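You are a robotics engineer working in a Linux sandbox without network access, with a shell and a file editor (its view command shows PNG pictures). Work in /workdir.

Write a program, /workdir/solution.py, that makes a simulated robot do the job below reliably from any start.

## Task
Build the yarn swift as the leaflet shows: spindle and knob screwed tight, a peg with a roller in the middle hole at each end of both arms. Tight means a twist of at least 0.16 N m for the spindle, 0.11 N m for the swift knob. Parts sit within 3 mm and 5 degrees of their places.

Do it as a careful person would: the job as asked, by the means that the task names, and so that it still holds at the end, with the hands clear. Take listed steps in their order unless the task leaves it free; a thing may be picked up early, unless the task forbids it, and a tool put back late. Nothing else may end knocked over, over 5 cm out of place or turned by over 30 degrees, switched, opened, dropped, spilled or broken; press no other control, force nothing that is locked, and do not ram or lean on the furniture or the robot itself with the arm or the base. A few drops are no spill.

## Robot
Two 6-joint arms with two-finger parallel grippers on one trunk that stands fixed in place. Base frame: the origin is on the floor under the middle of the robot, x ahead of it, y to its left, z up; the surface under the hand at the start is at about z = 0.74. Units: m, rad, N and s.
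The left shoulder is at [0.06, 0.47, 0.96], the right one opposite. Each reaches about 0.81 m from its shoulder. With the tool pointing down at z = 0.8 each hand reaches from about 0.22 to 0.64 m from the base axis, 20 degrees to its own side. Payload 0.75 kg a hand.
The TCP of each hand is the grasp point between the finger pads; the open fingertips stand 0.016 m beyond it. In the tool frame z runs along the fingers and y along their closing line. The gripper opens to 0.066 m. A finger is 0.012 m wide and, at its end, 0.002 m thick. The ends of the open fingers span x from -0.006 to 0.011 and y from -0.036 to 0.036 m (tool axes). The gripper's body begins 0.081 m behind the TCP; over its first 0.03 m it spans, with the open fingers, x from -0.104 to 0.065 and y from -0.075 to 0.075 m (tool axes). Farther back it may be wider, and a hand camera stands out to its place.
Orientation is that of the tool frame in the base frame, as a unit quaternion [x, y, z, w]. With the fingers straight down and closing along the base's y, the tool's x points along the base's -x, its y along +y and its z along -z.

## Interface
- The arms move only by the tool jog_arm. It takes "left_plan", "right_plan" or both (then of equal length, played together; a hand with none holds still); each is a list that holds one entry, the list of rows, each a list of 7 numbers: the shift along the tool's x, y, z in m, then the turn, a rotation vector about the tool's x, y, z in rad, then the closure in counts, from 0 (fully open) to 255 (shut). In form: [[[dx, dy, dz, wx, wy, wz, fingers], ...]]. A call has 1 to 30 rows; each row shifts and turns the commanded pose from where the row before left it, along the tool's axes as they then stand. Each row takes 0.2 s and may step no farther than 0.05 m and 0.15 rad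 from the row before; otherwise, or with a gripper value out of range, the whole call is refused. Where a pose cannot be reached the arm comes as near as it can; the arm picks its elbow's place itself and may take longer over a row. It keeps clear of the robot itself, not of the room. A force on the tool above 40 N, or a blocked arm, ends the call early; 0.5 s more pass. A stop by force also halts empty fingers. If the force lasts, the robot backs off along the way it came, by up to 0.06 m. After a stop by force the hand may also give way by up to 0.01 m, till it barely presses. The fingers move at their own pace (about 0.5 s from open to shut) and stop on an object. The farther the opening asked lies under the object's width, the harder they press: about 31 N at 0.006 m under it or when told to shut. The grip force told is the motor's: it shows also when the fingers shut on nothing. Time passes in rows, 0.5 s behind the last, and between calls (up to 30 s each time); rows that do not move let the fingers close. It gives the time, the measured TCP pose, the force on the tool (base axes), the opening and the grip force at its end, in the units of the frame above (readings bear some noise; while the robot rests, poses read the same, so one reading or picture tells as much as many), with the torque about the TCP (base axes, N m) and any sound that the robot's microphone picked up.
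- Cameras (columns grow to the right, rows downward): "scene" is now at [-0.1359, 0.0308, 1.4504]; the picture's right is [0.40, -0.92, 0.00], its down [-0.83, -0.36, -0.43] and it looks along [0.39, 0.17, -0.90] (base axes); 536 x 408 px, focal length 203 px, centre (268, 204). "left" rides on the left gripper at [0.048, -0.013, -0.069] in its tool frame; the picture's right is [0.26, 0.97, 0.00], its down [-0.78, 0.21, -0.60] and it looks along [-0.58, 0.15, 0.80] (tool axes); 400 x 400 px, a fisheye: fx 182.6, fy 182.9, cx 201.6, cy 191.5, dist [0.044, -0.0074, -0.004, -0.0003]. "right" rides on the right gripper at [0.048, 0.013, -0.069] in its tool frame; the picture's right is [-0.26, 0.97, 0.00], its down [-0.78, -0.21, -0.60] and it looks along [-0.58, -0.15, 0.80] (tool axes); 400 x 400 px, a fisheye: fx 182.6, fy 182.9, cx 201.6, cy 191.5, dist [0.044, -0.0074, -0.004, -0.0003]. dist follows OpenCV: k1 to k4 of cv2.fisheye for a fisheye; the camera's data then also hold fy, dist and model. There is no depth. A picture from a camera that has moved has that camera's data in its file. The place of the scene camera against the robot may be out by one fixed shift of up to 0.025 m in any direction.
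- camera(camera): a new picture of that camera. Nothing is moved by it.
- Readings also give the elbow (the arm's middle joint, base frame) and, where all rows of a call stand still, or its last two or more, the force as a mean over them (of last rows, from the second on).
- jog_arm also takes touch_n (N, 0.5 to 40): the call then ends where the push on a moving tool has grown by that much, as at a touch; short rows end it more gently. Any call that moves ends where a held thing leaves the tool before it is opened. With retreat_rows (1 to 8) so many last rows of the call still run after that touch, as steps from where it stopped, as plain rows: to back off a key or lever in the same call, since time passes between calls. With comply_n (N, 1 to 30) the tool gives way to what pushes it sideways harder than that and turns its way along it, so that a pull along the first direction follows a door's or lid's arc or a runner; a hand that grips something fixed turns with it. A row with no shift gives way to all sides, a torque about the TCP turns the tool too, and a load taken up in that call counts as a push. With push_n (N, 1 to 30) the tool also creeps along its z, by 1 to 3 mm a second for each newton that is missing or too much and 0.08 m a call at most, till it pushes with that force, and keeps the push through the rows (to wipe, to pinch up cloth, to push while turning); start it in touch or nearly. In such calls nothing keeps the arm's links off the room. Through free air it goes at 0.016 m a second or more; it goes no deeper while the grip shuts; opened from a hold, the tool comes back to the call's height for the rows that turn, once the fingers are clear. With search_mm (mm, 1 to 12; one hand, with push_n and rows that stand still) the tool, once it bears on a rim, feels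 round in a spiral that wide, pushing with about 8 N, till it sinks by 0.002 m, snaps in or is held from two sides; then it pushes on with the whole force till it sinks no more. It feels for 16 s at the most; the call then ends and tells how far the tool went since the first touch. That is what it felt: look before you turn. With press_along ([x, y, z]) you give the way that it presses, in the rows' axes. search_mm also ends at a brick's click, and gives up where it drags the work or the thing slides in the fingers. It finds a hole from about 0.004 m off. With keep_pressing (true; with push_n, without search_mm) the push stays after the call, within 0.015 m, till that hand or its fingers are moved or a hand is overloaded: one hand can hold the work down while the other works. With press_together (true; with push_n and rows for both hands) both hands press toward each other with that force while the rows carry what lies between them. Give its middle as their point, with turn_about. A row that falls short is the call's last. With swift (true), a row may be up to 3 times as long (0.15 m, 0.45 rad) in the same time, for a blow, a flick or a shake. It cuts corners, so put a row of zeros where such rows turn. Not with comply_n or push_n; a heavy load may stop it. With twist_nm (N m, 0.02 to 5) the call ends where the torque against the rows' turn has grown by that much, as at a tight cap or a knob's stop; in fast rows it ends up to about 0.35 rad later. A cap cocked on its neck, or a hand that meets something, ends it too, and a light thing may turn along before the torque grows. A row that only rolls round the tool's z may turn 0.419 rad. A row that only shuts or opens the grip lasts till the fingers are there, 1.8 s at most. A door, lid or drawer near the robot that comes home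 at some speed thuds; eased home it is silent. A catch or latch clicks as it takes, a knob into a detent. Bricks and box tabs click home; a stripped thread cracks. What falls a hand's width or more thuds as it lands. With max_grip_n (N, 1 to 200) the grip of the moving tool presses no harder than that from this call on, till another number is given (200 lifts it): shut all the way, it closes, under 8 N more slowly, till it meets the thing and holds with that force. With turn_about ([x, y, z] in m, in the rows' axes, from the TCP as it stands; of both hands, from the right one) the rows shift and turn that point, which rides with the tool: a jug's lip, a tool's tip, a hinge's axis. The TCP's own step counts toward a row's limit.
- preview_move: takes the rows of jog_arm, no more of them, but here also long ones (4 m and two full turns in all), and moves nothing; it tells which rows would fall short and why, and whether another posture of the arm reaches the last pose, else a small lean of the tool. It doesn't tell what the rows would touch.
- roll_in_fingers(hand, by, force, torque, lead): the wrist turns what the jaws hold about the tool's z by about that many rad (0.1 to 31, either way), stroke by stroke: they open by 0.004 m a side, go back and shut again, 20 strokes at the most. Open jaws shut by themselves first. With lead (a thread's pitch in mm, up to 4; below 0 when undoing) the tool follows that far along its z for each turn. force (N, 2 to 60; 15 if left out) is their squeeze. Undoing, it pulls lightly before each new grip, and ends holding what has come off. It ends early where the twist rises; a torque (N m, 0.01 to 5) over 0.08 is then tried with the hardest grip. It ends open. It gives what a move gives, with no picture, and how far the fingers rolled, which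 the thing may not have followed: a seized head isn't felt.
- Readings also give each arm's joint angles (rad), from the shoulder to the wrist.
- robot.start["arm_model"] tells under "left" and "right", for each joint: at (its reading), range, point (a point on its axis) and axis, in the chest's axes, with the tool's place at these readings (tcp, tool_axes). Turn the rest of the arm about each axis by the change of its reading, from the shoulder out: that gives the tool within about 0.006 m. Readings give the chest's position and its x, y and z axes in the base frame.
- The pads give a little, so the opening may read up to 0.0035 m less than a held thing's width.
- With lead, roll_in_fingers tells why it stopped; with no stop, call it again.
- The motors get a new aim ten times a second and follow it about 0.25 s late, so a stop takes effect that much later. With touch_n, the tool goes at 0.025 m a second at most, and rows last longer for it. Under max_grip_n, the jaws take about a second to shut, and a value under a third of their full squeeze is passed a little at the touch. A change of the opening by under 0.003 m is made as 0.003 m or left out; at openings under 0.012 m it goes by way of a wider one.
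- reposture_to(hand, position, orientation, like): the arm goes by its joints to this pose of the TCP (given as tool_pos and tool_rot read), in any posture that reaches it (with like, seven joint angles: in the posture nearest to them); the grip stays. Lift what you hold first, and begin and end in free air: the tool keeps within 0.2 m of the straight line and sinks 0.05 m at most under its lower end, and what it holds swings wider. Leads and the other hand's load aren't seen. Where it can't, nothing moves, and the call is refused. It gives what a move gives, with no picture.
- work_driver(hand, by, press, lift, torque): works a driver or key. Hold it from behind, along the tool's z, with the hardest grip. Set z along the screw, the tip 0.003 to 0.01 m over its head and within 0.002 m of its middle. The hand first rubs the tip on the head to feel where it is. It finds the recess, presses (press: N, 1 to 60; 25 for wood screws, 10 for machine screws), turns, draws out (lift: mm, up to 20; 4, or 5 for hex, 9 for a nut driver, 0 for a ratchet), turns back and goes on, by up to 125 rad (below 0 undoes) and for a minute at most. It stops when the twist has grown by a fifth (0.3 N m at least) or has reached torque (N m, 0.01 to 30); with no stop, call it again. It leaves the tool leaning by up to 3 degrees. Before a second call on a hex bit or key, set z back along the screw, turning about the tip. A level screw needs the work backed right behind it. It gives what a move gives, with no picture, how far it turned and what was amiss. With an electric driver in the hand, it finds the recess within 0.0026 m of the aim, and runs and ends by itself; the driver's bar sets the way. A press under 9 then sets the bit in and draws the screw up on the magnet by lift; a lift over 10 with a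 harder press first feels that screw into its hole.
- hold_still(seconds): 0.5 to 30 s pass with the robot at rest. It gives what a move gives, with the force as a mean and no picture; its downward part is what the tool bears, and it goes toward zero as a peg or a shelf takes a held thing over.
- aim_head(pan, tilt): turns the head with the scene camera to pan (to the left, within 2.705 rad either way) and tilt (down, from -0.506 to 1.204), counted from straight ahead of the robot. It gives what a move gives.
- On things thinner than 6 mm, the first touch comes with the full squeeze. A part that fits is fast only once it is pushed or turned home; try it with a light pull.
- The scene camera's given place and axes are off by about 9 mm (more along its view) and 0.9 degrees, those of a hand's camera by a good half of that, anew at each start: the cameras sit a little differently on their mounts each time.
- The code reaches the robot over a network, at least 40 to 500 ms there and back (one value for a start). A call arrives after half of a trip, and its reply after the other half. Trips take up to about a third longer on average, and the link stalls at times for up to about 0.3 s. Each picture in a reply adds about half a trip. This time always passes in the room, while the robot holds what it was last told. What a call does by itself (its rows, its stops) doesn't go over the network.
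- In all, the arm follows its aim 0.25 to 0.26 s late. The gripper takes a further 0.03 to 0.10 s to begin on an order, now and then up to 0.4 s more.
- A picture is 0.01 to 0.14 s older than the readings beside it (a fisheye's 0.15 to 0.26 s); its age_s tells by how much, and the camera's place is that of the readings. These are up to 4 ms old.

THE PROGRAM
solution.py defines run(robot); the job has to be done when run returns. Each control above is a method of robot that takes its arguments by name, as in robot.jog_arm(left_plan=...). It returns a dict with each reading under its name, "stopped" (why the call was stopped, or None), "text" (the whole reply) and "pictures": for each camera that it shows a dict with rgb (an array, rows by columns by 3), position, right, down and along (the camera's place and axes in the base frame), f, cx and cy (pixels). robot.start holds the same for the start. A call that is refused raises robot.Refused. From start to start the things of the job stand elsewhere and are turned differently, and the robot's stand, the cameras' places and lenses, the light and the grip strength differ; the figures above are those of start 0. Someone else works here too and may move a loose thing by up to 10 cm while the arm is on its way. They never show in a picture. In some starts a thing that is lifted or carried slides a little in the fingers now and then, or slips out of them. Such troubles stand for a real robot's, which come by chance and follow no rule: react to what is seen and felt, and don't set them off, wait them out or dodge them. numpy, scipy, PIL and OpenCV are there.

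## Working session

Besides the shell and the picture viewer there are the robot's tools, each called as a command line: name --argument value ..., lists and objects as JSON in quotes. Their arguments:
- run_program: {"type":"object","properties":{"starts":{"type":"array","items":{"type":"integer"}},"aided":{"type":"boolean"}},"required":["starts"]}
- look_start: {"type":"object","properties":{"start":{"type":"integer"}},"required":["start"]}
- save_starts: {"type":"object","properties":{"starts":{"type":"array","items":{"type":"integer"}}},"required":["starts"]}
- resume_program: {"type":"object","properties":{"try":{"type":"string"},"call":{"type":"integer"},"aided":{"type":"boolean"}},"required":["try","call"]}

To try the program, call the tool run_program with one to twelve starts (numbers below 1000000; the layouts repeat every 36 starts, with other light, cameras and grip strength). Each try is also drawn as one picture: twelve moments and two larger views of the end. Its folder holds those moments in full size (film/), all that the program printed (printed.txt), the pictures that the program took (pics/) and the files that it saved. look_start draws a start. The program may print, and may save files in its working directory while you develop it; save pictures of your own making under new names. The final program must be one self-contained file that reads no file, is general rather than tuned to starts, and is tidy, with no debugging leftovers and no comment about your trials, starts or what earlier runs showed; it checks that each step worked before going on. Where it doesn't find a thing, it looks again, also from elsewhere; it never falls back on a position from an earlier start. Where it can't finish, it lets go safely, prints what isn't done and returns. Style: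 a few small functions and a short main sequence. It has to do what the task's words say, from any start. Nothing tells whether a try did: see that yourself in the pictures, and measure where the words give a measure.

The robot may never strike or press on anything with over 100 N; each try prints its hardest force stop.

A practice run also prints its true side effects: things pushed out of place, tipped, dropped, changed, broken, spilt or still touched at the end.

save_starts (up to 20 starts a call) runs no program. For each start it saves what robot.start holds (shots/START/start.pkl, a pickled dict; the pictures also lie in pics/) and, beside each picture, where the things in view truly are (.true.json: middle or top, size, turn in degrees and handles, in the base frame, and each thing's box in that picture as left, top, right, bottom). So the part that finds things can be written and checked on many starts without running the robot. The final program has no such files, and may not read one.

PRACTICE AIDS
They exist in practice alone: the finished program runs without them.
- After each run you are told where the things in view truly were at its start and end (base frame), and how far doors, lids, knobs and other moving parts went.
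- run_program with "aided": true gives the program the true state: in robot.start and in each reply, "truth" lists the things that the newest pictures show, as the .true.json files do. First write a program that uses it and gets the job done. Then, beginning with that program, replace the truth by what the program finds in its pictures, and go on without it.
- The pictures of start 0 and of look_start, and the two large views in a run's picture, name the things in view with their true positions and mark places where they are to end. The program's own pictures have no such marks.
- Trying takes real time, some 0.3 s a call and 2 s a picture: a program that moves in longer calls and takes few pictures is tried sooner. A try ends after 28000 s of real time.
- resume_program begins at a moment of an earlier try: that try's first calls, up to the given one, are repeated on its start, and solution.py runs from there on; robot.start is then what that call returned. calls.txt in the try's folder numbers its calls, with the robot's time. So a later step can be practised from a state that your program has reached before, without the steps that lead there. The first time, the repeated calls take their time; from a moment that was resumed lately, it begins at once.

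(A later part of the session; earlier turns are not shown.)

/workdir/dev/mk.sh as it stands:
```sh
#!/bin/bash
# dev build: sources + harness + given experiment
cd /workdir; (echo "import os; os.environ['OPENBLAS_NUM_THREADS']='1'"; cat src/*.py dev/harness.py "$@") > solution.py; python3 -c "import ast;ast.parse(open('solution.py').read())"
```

```bash
cd /workdir && cat dev/harness.py | head -150; echo 'LAST=3' > /tmp/last3.py; bash dev/mk.sh /tmp/last3.py
```

```text
# ================================================================ development harness
import pickle, os, time, sys, traceback
np.set_printoptions(precision=1, suppress=True, linewidth=200)
class DEV: out=None; n=0; t=0; rgb=None; pic=0; notes=[]; truth={}; save=True; view=None
def say(*a):
    if DEV.out is None: DEV.out=open('log.txt','w')
    print('[%d %.0f]'%(DEV.n,DEV.t),*[round(float(x),3) if isinstance(x,(float,np.floating)) else x for x in a],file=DEV.out,flush=True)
def note(view,edges,found):
    if not DEV.save: return
    if DEV.view is not view: DEV.view=view; DEV.notes=[]
    DEV.notes.append((view.project(edges['point']),found)); k=3
    im=cv2.resize(((DEV.rgb/255.)**.8*255).astype(np.uint8)[:330,:,::-1],None,fx=k,fy=k,interpolation=cv2.INTER_CUBIC)
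    for P,F in DEV.notes:
        for p,f in zip(np.round((P+.5)*k-.5).astype(int).tolist(),F): cv2.circle(im,p,1,(0,255,0) if f>.4 else (0,0,255),-1)
    os.makedirs('o',exist_ok=True); cv2.imwrite('o/%04d.jpg'%DEV.pic,im,[cv2.IMWRITE_JPEG_QUALITY,85])
class Logged:
    def __init__(s,robot):
        s._r=robot; s.start=robot.start; s.Refused=robot.Refused; s._f=open('log.pkl','wb'); s._keep('start',{},robot.start)
    def _keep(s,name,kw,r):
        DEV.t=r.get('t',DEV.t); r=dict(r)
        if name=='camera':
            c=kw['camera']; DEV.rgb=r['pictures'][c]['rgb']; DEV.pic=DEV.n
            r['pictures']={c:{**r['pictures'][c],'rgb':cv2.imencode('.png',DEV.rgb)[1]}}
        if r.get('truth'): DEV.truth=r['truth']
        pickle.dump((name,kw,r),s._f); s._f.flush()
    def __getattr__(s,name):
        if name.startswith('_'): raise AttributeError(name)
        def call(**kw):
            r=getattr(s._r,name)(**kw); DEV.n+=1; s._keep(name,kw,r)
            more={k:v for k,v in kw.items() if not k.endswith('_plan')}
            extra=[l for l in r['text'].split('\n') if l and not l.startswith(('left_','right_','chest','head','t:','left joints','right joints','stopped'))]
            if name!='camera' and (more or extra or r['stopped']): say('CALL',name,more,r['stopped'],' | '.join(extra)[:500])
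            return r
        return call
    def __reduce__(s): return (str,('robot',))
def mm(step): return np.r_[step[:3]/MM,step[3:]/DEG]
class Pick(pickle.Pickler):
    def persistent_id(s,o):
        if isinstance(o,Logged): return 'robot'
        if isinstance(o,type) and globals().get(o.__name__) is o and o.__module__==__name__: return 'class:'+o.__name__
        if isinstance(o,View): return 'none'
        if isinstance(o,np.ndarray) and o.shape==GRID and getattr(DEV,'share',0):
            f=os.path.abspath('c/map%08x.npy'%__import__('zlib').crc32(o.tobytes()))
            os.path.exists(f) or np.save(f,o if o.dtype==bool else o.astype(np.float32)); return 'map:'+f
        if isinstance(o,list):
            for k,v in SHAPES.items():
                if v is o: return 'shape:'+k
class Unpick(pickle.Unpickler):
    def persistent_load(s,p):
        return s.robot if p=='robot' else None if p=='none' else np.load(p[4:]) if p[:4]=='map:' else globals()[p[6:]] if p[:5]=='class' else SHAPES[p[6:]]
def checkpoint(state,label=''):
    os.makedirs('c',exist_ok=True); say('CHECKPOINT',label)
    with open('c/%04d.pkl'%DEV.n,'wb') as f: Pick(f,1).dump(state)
def restore(path,robot):
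    u=Unpick(open(path,'rb')); u.robot=robot; DEV.n=int(path[-8:-4]); return u.load()
def true_pose(t):
    if t['tilt']>45:
        R=rot(Z*t['yaw']*DEG)@rot(X*t['tilt']*DEG)
    else: R=rot(Z*t['yaw']*DEG)
    return frame(np.array(t['centre'])-R[:,2]*t['size'][2]/2,R)
def start_number(): return int(os.getcwd().split('start')[-1].split('_')[0])
def from_truth(world):
    ts=pickle.load(open('/workdir/dev/allt.pkl','rb'))[start_number()%36]
    for t in ts:
        p=next((p for p in world.all(t['name']) if not p.known),None)
        if p: p.put(None,true_pose(t),spread(2,2,.5,.5,.5,5) if p.kind==SPINDLE else ON_TABLE*.5); p.loose=p.kind==SPINDLE
    t=sorted([t for t in ts if t['name']==PEG],key=lambda t:t['centre'][1])[2]
    world.all(RACK)[0].put(None,frame([*t['centre'][:2],TABLE],rot(Z*t['yaw']*DEG)),ON_TABLE)
    K={0:(.2,-.085),2:(.238,-.257),3:(.26,-.06),6:(.251,-.217),8:(.214,-.04)}
    if start_number()%36 in K: world.all(KNOB)[0].put(None,frame([*K[start_number()%36],TABLE]),ON_TABLE)
def report(world): say('SEEN',' '.join('%s:%.0f/%.2f'%(p.kind.split()[-1] if p.kind not in(PALE,RED,THRUST) else p.kind.split()[0],p.shown,p.found) for p in world.known() if p.shown>8))
_picture,_follow,_say=Arm.picture,World.follow,say
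def _look(arm): arm.view=_picture(arm); return _follow(arm.world,arm.view)
def picture(self):
    os.makedirs('c',exist_ok=True)
    with open('c/%04d.pkl'%DEV.n,'wb') as f: Pick(f,1).dump(self.world)
    return _picture(self)
def follow(self,view):
    DEV.notes=[]; t=time.process_time(); r=_follow(self,view); report(self); say('  wobble',mm(view.camera.parent.local[:6]),'cpu',time.process_time()-t); return r
Arm.picture,World.follow=picture,follow
class Enough(BaseException): pass
DEV.bad=0; DEV.limit=12
def say(*a):
    _say(*a); DEV.bad+={'TROUBLE':1,'MISSING':.15,'RETRY':.4}.get(a[0] if isinstance(a[0],str) else '',0)
    if DEV.bad>DEV.limit: DEV.bad=0; raise Enough('too much trouble')

def all_truth(): return DEV.truth if isinstance(DEV.truth,list) else sum(DEV.truth.values(),[])
def near_truth(p): return [(t['name'][:3],t['centre'],t['tilt']) if t['name']==PEG else t['tilt'] for t in all_truth() if t['name'] in(BASE,PALE) or t['name']==PEG and norm(t['centre'][:2]-p[:2])<.05]
def resume(robot,path):
    world=restore('/workdir/runs/'+path,robot)
    for A in world.arms: A.take_in(robot.start)
    return world
def run(robot):
    robot=Logged(robot); t0=time.time(); DEV.share=1
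    if RESUME: world=resume(robot,RESUME)
    else: world=World(); Arm(world,robot,'left'); Arm(world,robot,'right')
    try:
        for step in STEPS[FIRST:LAST]:
            say('STEP',step.__name__,'real %.0f'%(time.time()-t0)); step(world); robot.camera(camera='scene'); checkpoint(world,'after '+step.__name__)
        stand_clear(world); robot.camera(camera='scene'); say('FINISHED','real %.0f'%(time.time()-t0))
    except (Exception,Enough) as e:
        say('FAILED',traceback.format_exc()[-900:] if not isinstance(e,(Trouble,DeadEnd,Enough)) else e); print('FAILED',e)
RESUME,FIRST,LAST=None,0,None
```

```bash
cd /workdir && cat dev/m.py; sed -n 40,200p runs/063_start5023/calls.txt | awk '{printf "%s:%s:%s ", $1,$2,substr($4,1,3)}'; ls runs/063_start5023/pics | grep png | tr '\n' ' '
```

```text
import cv2,numpy as np,sys
ims=[]
w=int(sys.argv[2])
for a in sys.argv[3:]:
    s,n,x,y,h=a.split(':'); x,y,h=int(x),int(y),int(h)
    d='/tmp/re' if s=='re' else 'runs/%03d_start%s'%(int(s.split('_')[0]),s.split('_')[1])
    im=cv2.imread('%s/o/%04d.jpg'%(d,int(n)))[3*(y-h):3*(y+h),3*(x-h):3*(x+h)]
    im=cv2.resize(im,(w,w),interpolation=cv2.INTER_CUBIC); cv2.putText(im,s+' '+n,(4,18),0,.6,(0,255,255),2); ims.append(im)
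c=int(sys.argv[1])
while len(ims)%c: ims.append(ims[0]*0)
import time; name='view/m%d.png'%(time.time()%1e5); print(name)
cv2.imwrite(name,np.vstack([np.hstack(ims[i:i+c]) for i in range(0,len(ims),c)]))
40:108.3:cam 41:115.5:jog 42:115.6:cam 43:120.6:jog 44:120.8:cam 45:122.9:jog 46:128.0:jog 47:134.7:jog 48:137.4:jog 49:137.6:cam 50:140.2:jog 51:142.7:jog 52:142.8:cam 53:144.6:jog 54:145.7:jog 55:146.6:jog 56:147.6:jog 57:149.9:jog 58:150.1:cam 59:152.6:jog 60:154.3:hol 61:155.3:jog 62:156.8:jog 63:157.8:rep 64:164.5:jog 65:166.0:jog 66:167.7:jog 67:167.9:cam 68:172.2:jog 69:174.5:jog 70:174.7:cam 71:175.1:cam 72:177.7:jog 73:180.2:jog 74:180.4:cam 75:182.4:jog 76:185.1:jog 77:187.0:jog 78:187.2:cam 79:191.6:jog 80:194.1:jog 81:194.3:cam 82:194.7:cam 83:197.3:jog 84:199.8:jog 85:200.0:cam 86:201.7:jog 87:202.8:jog 88:203.7:jog 89:204.8:jog 90:207.1:jog 91:207.3:cam 92:211.0:jog 93:211.2:cam 94:213.8:jog 95:214.0:cam 96:216.1:jog 97:217.1:jog 98:218.4:jog 99:219.3:jog 100:220.4:jog 101:222.3:jog 102:222.5:cam 103:223.8:jog 104:226.5:jog 105:226.7:cam 106:229.2:jog 107:231.7:jog 108:231.8:cam 109:233.6:jog 110:234.5:jog 111:235.4:jog 112:236.4:jog 113:238.7:jog 114:238.9:cam 115:242.3:jog 116:242.5:cam 117:245.0:jog 118:245.2:cam 119:247.7:jog 120:247.8:cam 121:250.6:jog 122:250.8:cam 123:252.5:jog 124:258.0:jog 125:259.5:jog 126:265.0:jog 127:270.4:jog 128:276.0:jog 129:278.2:jog 130:278.4:cam 131:281.0:jog 132:281.2:cam 133:283.7:jog 134:283.8:cam 135:286.6:jog 136:286.8:cam 137:288.5:jog 138:290.4:jog 139:290.6:cam 140:293.1:jog 141:293.3:cam 142:295.8:jog 143:296.0:cam 144:298.9:jog 145:299.1:cam 146:301.8:jog 147:302.0:cam 148:303.8:jog 149:305.7:jog 150:305.9:cam 151:308.4:jog 152:308.6:cam 153:311.1:jog 154:311.3:cam 155:313.0:jog 156:318.5:jog 157:320.0:jog 158:325.5:jog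 159:331.0:jog 160:336.5:jog 161:338.8:jog 162:339.0:cam 163:341.5:jog 164:341.7:cam 165:344.2:jog 166:344.4:cam 167:347.1:jog 168:347.3:cam 169:350.1:jog 170:350.3:cam 171:352.0:jog 172:357.5:jog 173:359.0:jog 174:364.5:jog 175:370.0:jog 176:375.5:jog 177:377.8:jog 178:379.4:hol 179:380.9:jog 180:382.3:jog 181:382.5:cam 182:385.0:jog 183:385.2:cam 184:387.7:jog 185:387.9:cam 186:390.6:jog 187:390.8:cam 188:392.5:jog 189:398.0:jog 190:399.5:jog 191:405.0:jog 192:410.5:jog 193:416.0:jog 194:418.3:jog 195:418.5:cam 196:421.1:jog 197:421.3:cam 198:423.8:jog 199:424.0:cam 200:426.7:jog 000_left.png 000_right.png 000_scene.png 003_left.png 005_left.png 007_left.png 011_right.png 013_right.png 015_right.png 020_left.png 023_left.png 026_left.png 029_left.png 032_left.png 035_left.png 038_left.png 041_left.png 044_left.png 048_right.png 051_right.png 054_right.png 057_right.png 059_right.png 066_left.png 070_left.png 076_left.png 087_left.png 091_left.png 092_left.png 095_left.png 100_left.png 103_left.png 104_left.png 108_left.png 114_left.png 117_left.png 119_left.png 127_left.png 130_left.png 133_left.png 140_left.png 142_left.png 144_left.png 147_left.png 149_left.png 158_left.png 161_left.png 163_left.png 165_left.png 168_left.png 170_left.png 173_left.png 175_left.png 177_left.png 180_left.png 182_left.png 184_left.png 194_left.png 196_left.png 198_left.png 200_left.png 203_left.png 215_left.png 217_left.png 219_left.png 222_left.png 231_left.png 233_left.png 235_left.png 237_left.png 240_left.png 242_left.png 244_left.png 253_left.png 255_left.png 258_left.png 260_left.png 262_left.png 271_left.png 273_left.png 275_left.png 277_left.png 279_left.png 294_left.png 296_left.png 302_left.png 305_left.png 306_left.png 309_left.png 315_left.png 318_left.png 320_left.png 322_left.png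 331_left.png 333_left.png 335_left.png 337_left.png 339_left.png 341_left.png 343_left.png 346_left.png 348_left.png 350_left.png 352_left.png 355_left.png 358_left.png 360_left.png 362_left.png 364_left.png 366_left.png 369_left.png 371_left.png 373_left.png 375_left.png 387_left.png 389_left.png 391_left.png 393_left.png 402_left.png 404_left.png 406_left.png 408_left.png 410_left.png 413_left.png 415_left.png 418_left.png 420_left.png 422_left.png 425_left.png 427_left.png 429_left.png 431_left.png 433_left.png 435_left.png 438_left.png 440_left.png 442_left.png 444_left.png 456_left.png 458_left.png 460_left.png 463_left.png 465_left.png 467_left.png 471_left.png 473_left.png 475_left.png 483_left.png 485_left.png 487_left.png 489_left.png 491_left.png 494_left.png 502_left.png 504_left.png 506_left.png 508_left.png 520_left.png 522_left.png 527_left.png 530_left.png 531_left.png 534_left.png 540_left.png 542_left.png 545_left.png 547_left.png 549_left.png 557_left.png 559_left.png 561_left.png 564_left.png 566_left.png 568_left.png 571_left.png 579_left.png 581_left.png 585_left.png 589_left.png 593_left.png 595_left.png 602_left.png 
```

```bash
cd /workdir && cat > dev/p.py <<'E'
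import cv2,numpy as np,sys,glob,time
# p.py COLS W RUN_START n n n ... (raw pictures of a run); optional crop x:y:half as first item
c,w=int(sys.argv[1]),int(sys.argv[2]); r,s=sys.argv[3].split('_'); d='runs/%03d_start%s'%(int(r),s); ims=[]; crop=None
for a in sys.argv[4:]:
    if ':' in a: crop=list(map(int,a.split(':'))); continue
    im=cv2.imread(glob.glob('%s/pics/%03d_*.png'%(d,int(a)))[0])
    if crop: x,y,h=crop; im=im[y-h:y+h,x-h:x+h]
    im=cv2.resize(((im/255.)**.7*255).astype(np.uint8),(w,w),interpolation=cv2.INTER_CUBIC); cv2.putText(im,a,(4,18),0,.6,(0,255,255),2); ims.append(im)
while len(ims)%c: ims.append(ims[0]*0)
name='view/p%d.png'%(time.time()*10%1e6); print(name)
cv2.imwrite(name,np.vstack([np.hstack(ims[i:i+c]) for i in range(0,len(ims),c)]))
E
python3 dev/p.py 5 320 63_5023 200:160:150 66 70 76 87 91 95 100 103 108 114 117 119 127 130 133 140 142 147 149 158
```

```text
view/p283774.png
```

View /workdir/view/p283774.png

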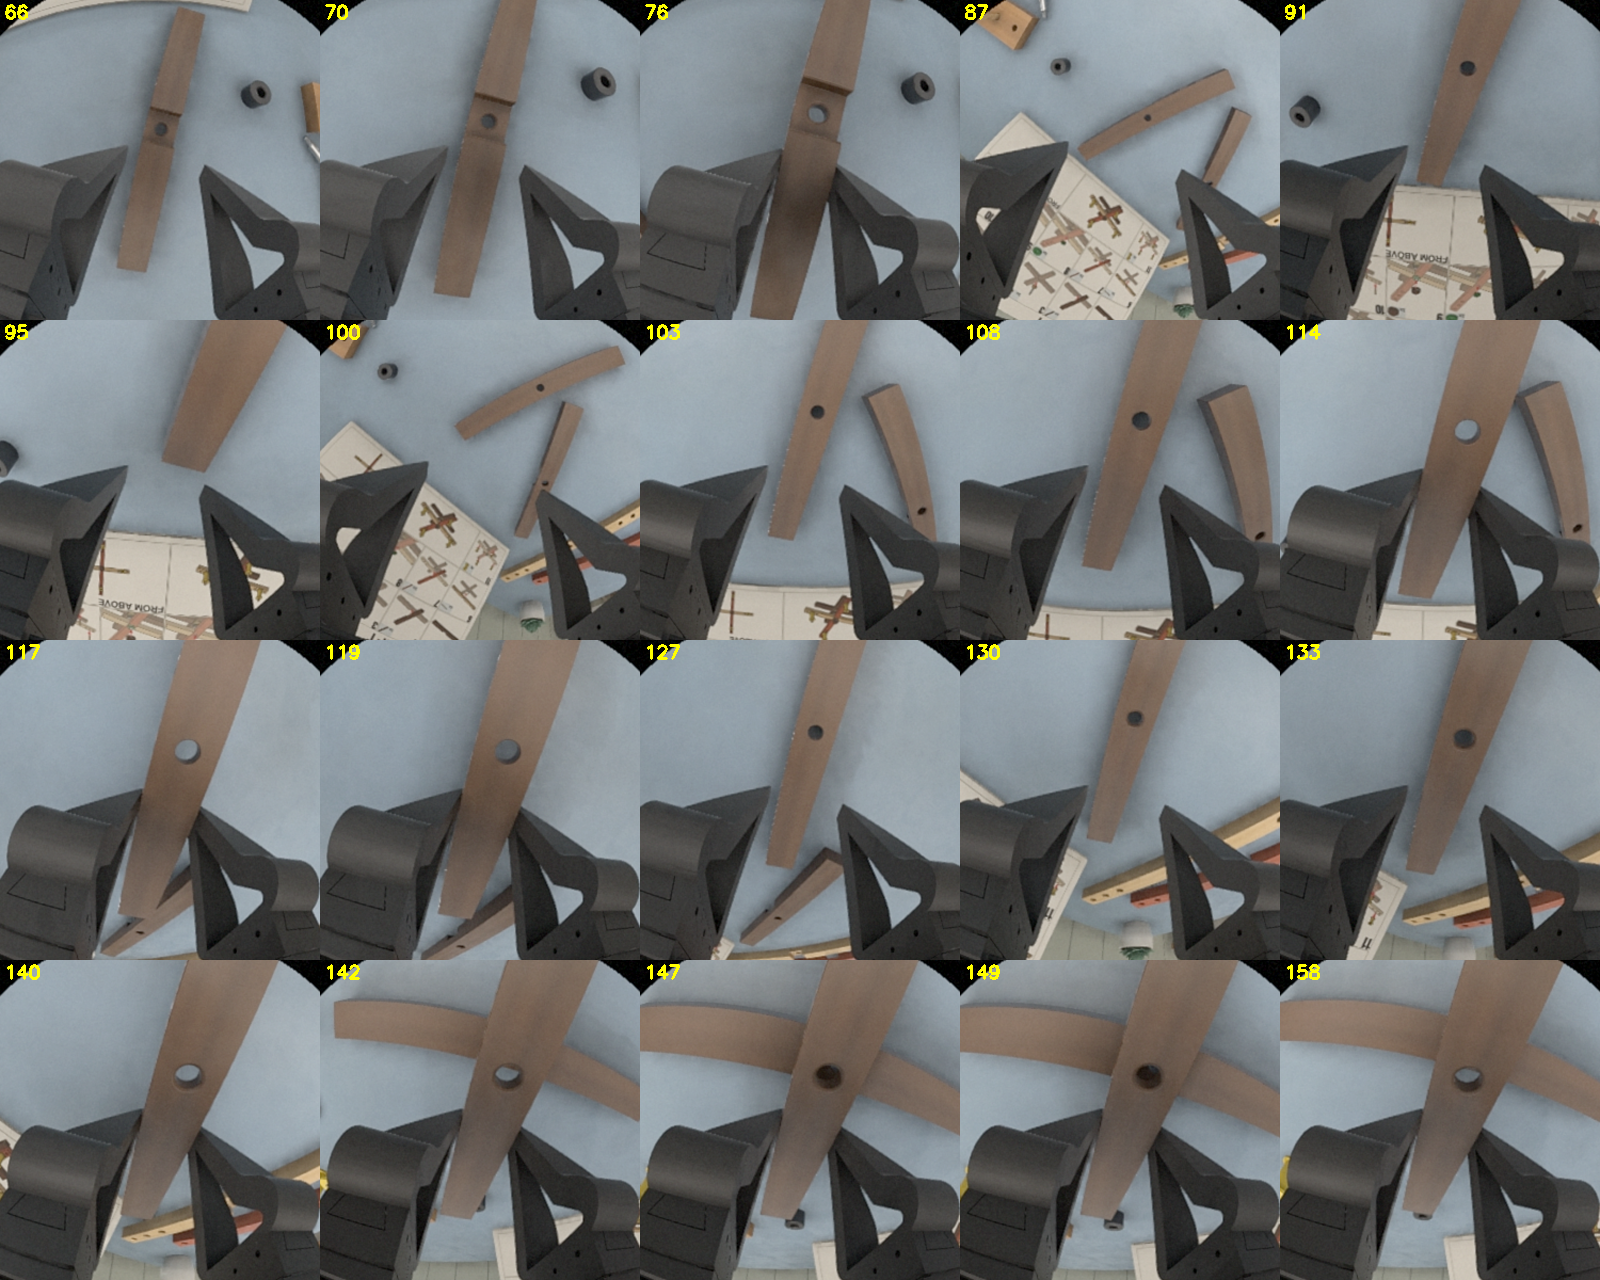

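```bash
cd /workdir; md5sum solution.py; ls runs/063_start5032/pics | grep png | sed 's/_left.png//; s/_right.png/R/' | tr '\n' ' '; echo; sed -n 130,330p runs/063_start5032/calls.txt | awk '{printf "%s:%d:%s ", $1,$2,substr($4,1,1)}'
```

```text
fdb2b24c609c8054f56f1bc4f650560f  solution.py
000 000R 000_scene.png 003 005 008 011R 013R 016R 020 023 026 029 032 035 038 041 044 048R 051R 053R 057R 059R 065 068 075 078 080 088 092 095 102 104 106 113 117 120 127 129 131 134 136 139 141 144 147 149 151 153 156 159 161 163 166 175 178 182 188 190 193 200 203 207 220 223 226 233 235 237 243 247 250 256 258 260 268 271 274 281 283 285 291 295 298 304 306 308 316 319 322 328 330 333 340 343 346 353 355 357 363 366 369 376 378 380 386 389 392 399 401 403 409 412 415 422 424 426 432 435 438 445 447 449 456 
130:258:j 131:258:c 132:260:j 133:261:c 134:263:j 135:263:c 136:266:j 137:266:c 138:268:j 139:274:j 140:275:j 141:276:j 142:277:j 143:278:j 144:280:j 145:281:c 146:286:j 147:292:j 148:292:c 149:295:j 150:297:j 151:297:c 152:300:j 153:301:j 154:302:j 155:303:j 156:305:j 157:306:c 158:311:j 159:311:c 160:314:j 161:314:c 162:316:j 163:317:j 164:318:j 165:319:j 166:320:j 167:322:j 168:323:c 169:328:j 170:329:j 171:329:c 172:332:j 173:334:j 174:335:c 175:337:j 176:338:j 177:339:j 178:340:j 179:342:j 180:344:h 181:345:j 182:347:j 183:348:r 184:350:j 185:351:j 186:352:c 187:358:j 188:360:j 189:361:c 190:363:j 191:366:j 192:366:c 193:368:j 194:369:j 195:370:j 196:371:j 197:374:j 198:374:c 199:376:j 200:376:c 201:379:j 202:379:c 203:381:j 204:382:j 205:383:j 206:384:j 207:386:j 208:386:c 209:391:j 210:392:j 211:393:c 212:395:j 213:398:j 214:398:c 215:400:j 216:401:j 217:402:j 218:403:j 219:405:j 220:405:c 221:407:j 222:407:c 223:410:j 224:410:c 225:412:j 226:413:j 227:415:j 228:416:j 229:417:j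 230:419:j 231:419:c 232:424:j 233:426:j 234:426:c 235:429:j 236:431:j 237:431:c 238:434:j 239:435:j 240:436:j 241:437:j 242:439:j 243:440:c 244:441:j 245:441:c 246:444:j 247:444:c 248:446:j 249:447:j 250:448:j 251:450:j 252:451:j 253:452:c 254:457:j 255:459:j 256:459:c 257:461:j 258:464:j 259:464:c 260:466:j 261:467:j 262:468:j 263:469:j 264:472:j 265:472:c 266:473:j 267:474:c 268:476:j 269:477:c 270:478:j 271:480:j 272:481:j 273:482:j 274:483:j 275:485:j 276:485:c 277:490:j 278:491:j 279:492:c 280:494:j 281:497:j 282:497:c 283:499:j 284:500:j 285:501:j 286:503:j 287:505:j 288:505:c 289:507:j 290:507:c 291:510:j 292:510:c 293:512:j 294:513:j 295:514:j 296:515:j 297:516:j 298:518:j 299:518:c 300:523:j 301:525:j 302:525:c 303:527:j 304:530:j 305:530:c 306:532:j 307:533:j 308:534:j 309:535:j 310:538:j 311:538:c 312:540:j 313:540:c 314:543:j 315:543:c 316:546:j 317:547:j 318:548:j 319:549:j 320:551:j 321:551:c 322:556:j 323:557:j 324:558:c 325:560:j 326:563:j 327:563:c 328:565:j 329:566:j 330:567:j 
```

```bash
cd /workdir && cat src/g_find.py
```

```text
# ---------------------------------------------------------------- finding parts

STRIDE = 3 * MM  # of the maps in which parts are sought


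def unexplained(view, bodies, strewn=None):
    """A mask of the pixels that show neither the robot nor one of these bodies.

    If a kind of part may be strewn on the wide ones, it takes in what has another hue or, for a peg, is narrow and bright.
    """
    pixels = np.mgrid[:400:2, :400:2].T.reshape(-1, 2) + .5
    _, owner, colour = cast(view, pixels, [*bodies, PLATE, *view.hands])
    seen = cv2.resize(view.image, (200, 200))
    ridges = cv2.dilate(cv2.morphologyEx(np.log(seen[..., 2] + .05), cv2.MORPH_TOPHAT, np.ones((5, 5))), np.ones((2, 2)))
    odd = (norm(unit(seen.reshape(-1, 3)) - unit(view.looks(colour)), axis=2).min(0) > .12) | (ridges.ravel() > .15) & (strewn == PEG)
    wide = [number for number, body in enumerate(bodies) if strewn and body.kind in OBLONG]
    clear = view.inside(pixels) & ((owner < 0) | odd & np.isin(owner, wide))
    return cv2.resize(clear.reshape(200, 200).astype(np.float32), (400, 400))


def footprints(part, pose):
    """Masks, seen from above, of a part's first solid, of all of it and of a band around it."""
    half = int(norm(part.high - part.low) / 2 / STRIDE) + 6
    masks = np.zeros((len(part.solids), 2 * half + 1, 2 * half + 1), np.float32)
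    for mask, solid in zip(masks, part.solids):
        corners = (apply(pose, solid.corners)[:, :2] * .95 / STRIDE + half).round().astype(np.int32)
        cv2.fillConvexPoly(mask, cv2.convexHull(corners), 1)
    whole = masks.max(0)
    return masks[0], whole, cv2.dilate(whole, disc(5 * CELL)) - cv2.dilate(whole, disc(2 * CELL))


def sightings(view, part, clear, needed):
    """Poses on the table, the likeliest first, where a patch of the part's colour has its size."""
    colour, bare = part.solids[0].colour[:3], bareness(view.image)
    hue_leeway = .07 + .25 * norm(unit(colour) - unit(np.ones(3)))
    looks = view.looks(colour) + [.6 * colour] * (part.kind == SPINDLE and part.handled)
    coloured = np.max([resemblance(view.image, look, hue_leeway, .48) for look in looks], 0)
    uneven = cv2.morphologyEx(np.log(view.image.mean(2) + .05), cv2.MORPH_GRADIENT, np.ones((3, 3)))
    layers = np.dstack([coloured, 1 - bare * np.interp(uneven, (.08, .2), (1, 0)), bare]) * clear[..., None]
    layers[..., 1:] += .5 - .5 * clear[..., None]
    ground = view.camera.pose[:2, 3] + STRIDE * np.mgrid[-150:151, -150:151].T
    near = norm(ground - view.camera.pose[:2, 3], axis=2) < .3
    poses = []
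    for lying, yaws in postures(part):
        top = apply(resting(part, np.zeros(2), 0., lying), part.solids[0].corners)[:, 2].max() - lying % 2 * part.high[1]
        maps, found = view.sample(view.project(np.dstack([ground, np.full(near.shape, top)])), layers), []
        maps[..., 0] *= part.world.is_table(ground)
        for yaw in yaws:
            masks = footprints(part, resting(part, np.zeros(2), yaw, lying))
            if maps[..., 0].sum() < .5 * masks[0].sum():
                break
            score = near * np.prod([cv2.filter2D(maps[..., k], -1, mask / mask.sum()) for k, mask in enumerate(masks)], 0)
            for _ in range(2):
                spot = ground.reshape(-1, 2)[score.argmax()]
                found.append((score.max(), resting(part, spot, yaw, lying)))
                score[norm(ground - spot, axis=2) < .03] = 0
        found.sort(key=lambda sighting: -sighting[0])
        DEV.scores = [round(float(s), 2) for s, _ in found[:3]]  #dev
        poses += [pose for score, pose in found[:3] if score > needed]
    return poses


def postures(part):
    """The ways in which a part can rest: upright, on its side or upside down, with the headings that look different."""
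    if part.kind not in (SPINDLE, PEG):
        yield 0, heading(part.pose[:3, 0]) + np.arange(-88, 90, 4) * DEG if part.kind in OBLONG else [0.]
    if part.kind == SPINDLE or part.handled and part.kind != RACK:
        yield 1, np.arange(0, 360, 4 if part.kind in BARS else 15) * DEG
    if part.kind == KNOB and part.handled:
        yield 2, [0.]


def distinctness(view, part, others):
    """How far (0 to 1) the picture has the part's colours within its outline and bare table around it."""
    corners = view.project(apply(part.pose, lattice(part.low, part.high, .05))).round().astype(int)
    (left, top), (right, bottom) = (corners.min(0) - 8).clip(0, 390), (corners.max(0) + 8).clip(10, 400)
    pixels = np.mgrid[left:right, top:bottom].T
    _, owner, colour = cast(view, np.vstack(pixels), [part, *others, PLATE, *view.hands])
    owner = np.where(view.inside(pixels), owner.reshape(pixels.shape[:2]), 99)
    seen, own = view.sample(pixels), (owner == 0).astype(np.uint8)
    core = cv2.distanceTransform(own, cv2.DIST_L2, 3).clip(1, 2) - 1
    band = (cv2.distanceTransform(1 - own, cv2.DIST_L2, 3) < 6) & (owner != 0)
    open_ = band & (cv2.distanceTransform((owner < 0).astype(np.uint8), cv2.DIST_L2, 3) > 2)
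    hidden = band & (owner > len(others)) & (part.kind not in OBLONG)
    alike = norm(unit(seen) - unit(view.looks(colour.reshape(seen.shape))), axis=3).min(0) < .14
    within = (core * alike * (1 - resemblance(seen, np.full(3, .9), .04, .3))).sum() / (core.sum() + 1)
    around = ((bareness(seen) * open_).sum() + 20) / (open_.sum() + .5 * hidden.sum() + 20)
    DEV.shares = np.round([within, around], 2).tolist()  #dev
    return min(within, around)


def free_holes(rack, parts):
    """The places in the peg block in which none of these parts stands."""
    return [at(4, 0, x) for x in RACK_HOLES
            if all(norm(gap(rack.pose @ at(4, 0, x), part.pose)[:3]) > .01 for part in parts if part is not rack)]


def propped(part, pose, eye, relief):
    """Lets a part sink along the line of sight toward a pose, tipping lengthwise, until it rests on other things."""
    centre, length = apply(pose, (part.low + part.high) / 2), pose[:3, np.argmax(part.high - part.low)]
    points = apply(pose, np.vstack([solid.edges[::5, 0] for solid in part.solids] + [solid.corners for solid in part.solids])) - centre
    points = np.vstack([points, np.linspace(points, points[::-1], 6).reshape(-1, 3)[::7] * (part.kind in (SPINDLE, PEG))])
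    tips = rot(np.outer(np.sinh(np.linspace(-4.3, 4.3, 41)) * DEG, unit(np.cross(length, Z))))
    rest = pose
    for height in np.arange(.11, 0, -.002):
        middle = centre + (eye - centre) * height / (eye - centre)[2]
        room = relief.room(apply(frame(middle, tips), points), 0)
        if room.max() < -MM:
            return rest
        rest = frame(middle, tips[room.argmax()]) @ frame(-centre) @ pose
    return None


def whereabouts(view, part, others, needed):
    """Where a part may be, and how surely: on the table, about its seat, propped on other parts, or in the block."""
    world, seat = part.world, part.seat
    slack = .3 if part.kind in OBLONG or part.kind == SPINDLE and not part.handled else .4
    poses = sightings(view, part, unexplained(view, others, part.handled and part.kind), needed - slack)
    for pose in poses:
        yield None, pose, ON_TABLE * 4 if pose[2, 2] > .7 or part.kind in BARS else spread(4, 4, 4, 4, 4, 8)
    if part.handled and seat and seat.parent and not part.built_in:
        for share, lean in ((0, 3), (.45, 3), (.9, 14)):
            yield seat.parent, seat.over(seat.pose, share * seat.entry), spread(1, 1, 6, lean, lean, 3)
    relief = Relief(world, but=world.known(but=others))
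    for pose in poses * part.handled:
        if (pose := propped(part, pose, view.camera.pose[:3, 3], relief)) is not None:
            yield None, pose, spread(4, 4, 4, 8, 8, 6)
    rack = world.all(RACK)[0]
    if part.kind in (PEG, SPINDLE) and rack.shown and not rack.missing:
        for hole in free_holes(rack, others):
            yield rack, rack.pose @ hole, spread(.2, .2, .2, .7, .7, 0)


def spot(view, part, needed):
    """Seeks a part in the picture, and takes the place at which its outline and colours fit best, if well enough."""
    world, merit = part.world, needed - .15 * (part.kind in OBLONG)
    others = [other for other in world.known(but=part.family()) if not other.missing]
    best = before = world.memory()
    for parent, pose, doubt in whereabouts(view, part, others, needed):
        part.put(parent, pose, doubt)
        if parent is None:
            part.tie_to(view.camera)
        DEV.shares = None  #dev
        fits = part in world.fit(view, [part], merit)
        plain = part.shown > 15 or parent and not part.handled
        confirmed = fits and plain and (parent or distinctness(view, part, others) > needed)
        if fits: say('SPOT', part.kind, DEV.scores, part.shown, part.found, (part.centre / MM).round(), DEV.shares, confirmed)  #dev
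        if confirmed:
            for member in part.family():
                member.missing = part.kind == RACK and member is not part
            if part.found > .85 or not part.handled:
                return
            best, merit = world.memory(), part.found + .05
        world.recall(before)
    world.recall(best)


LOOKALIKES = {KNOB: OBLONG, SPINDLE: (ROLLER, RACK), PEG: (RACK, PALE)}


def spot_missing(view, world, needed):
    """Seeks the parts that are missing or fit badly, the large ones first, but none while one that looks like it is missing."""
    for part in sorted(world.parts, key=lambda part: -np.prod(part.high - part.low) * (part.kind not in LOOKALIKES)):
        doubtful = part.missing or part.shown > 25 and part.found < .6 and not part.handled
        if doubtful and not any(other.missing and other.kind in LOOKALIKES.get(part.kind, ()) for other in world.parts):
            spot(view, part, needed)


def tell_apart(view, pair):
    """Weighs which of two bars of one length has its notch up, and swaps their names if need be."""
    world = pair[0].world
    for part, other in (pair, pair[::-1]):
        for sign, solids in ((1, part.solids), (-1, other.solids)):
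            edges = outline(view, [Body(solids, part.pose)], world.known(but=[part]))
            edges = edges[abs(edges["local"][:, 0]) < .02]
            if len(edges) and part.found > .5 and not (part.missing or part.handled):
                part.votes += sign * edges["weight"] @ (match(view, edges, edges["pixel"], 1)[1] - .5)
    say('VOTES', [round(float(part.votes)) for part in pair], pair[0].kind)  #dev
    if pair[0].votes + pair[1].votes < 0 and not any(part.parent for part in pair):
        for part, kind in zip(pair, [part.kind for part in pair[::-1]]):
            part.kind, part.solids, part.votes = kind, SHAPES[kind], -part.votes


def map_table(view, world):
    """Notes where the table is bare; what else stands on it counts as high, and the wide leaflet as a steep ramp."""
    ground = np.dstack([CORNER + CELL * np.mgrid[:GRID[1], :GRID[0]].T, np.full(GRID, TABLE)])
    near = norm(ground - view.camera.pose[:3, 3], axis=2) < .6
    world.bare += near * view.sample(view.project(ground), bareness(view.image) * unexplained(view, []))
    bare = cv2.morphologyEx((world.bare > .9).astype(np.uint8), cv2.MORPH_OPEN, disc(8 * MM))
    bare |= cv2.dilate((heights_of(world.known()) > TABLE + MM).astype(np.uint8), disc(8 * MM))
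    bare = cv2.morphologyEx(bare, cv2.MORPH_CLOSE, disc(.02))
    rim = max(cv2.findContours(bare, cv2.RETR_EXTERNAL, cv2.CHAIN_APPROX_SIMPLE)[0], key=cv2.contourArea)
    table = cv2.fillConvexPoly(np.zeros_like(bare), cv2.convexHull(rim), 1)
    standing = cv2.morphologyEx(table & ~bare, cv2.MORPH_OPEN, disc(.02)) * (ground[..., 0] > .4)
    narrow = cv2.distanceTransform(standing, cv2.DIST_L2, 5) * CELL < .07
    leaflet = (standing > 0) & (cv2.distanceTransform(narrow.astype(np.uint8), cv2.DIST_L2, 5) * CELL < .11)
    heights = .2 * standing
    if leaflet.any():
        depths = ground[leaflet] @ (rot(np.outer(np.arange(-45, 46) * DEG, Z)) @ X).T
        depths -= depths.min(0)
        heights[leaflet] = (.02 + 2.2 * depths[:, depths.mean(0).argmin()]).clip(0, .31)
    world.backdrop = (TABLE + heights + 2 * MM * (1 - (table & bare))).astype(np.float32)
```

```bash
cd /workdir && python3 dev/p.py 5 320 63_5032 200:180:150 178 182 188 190 200 203 207 220 223 226 233 237 243 247 250 256 260 268 271 281
```

```text
view/p285963.png
```

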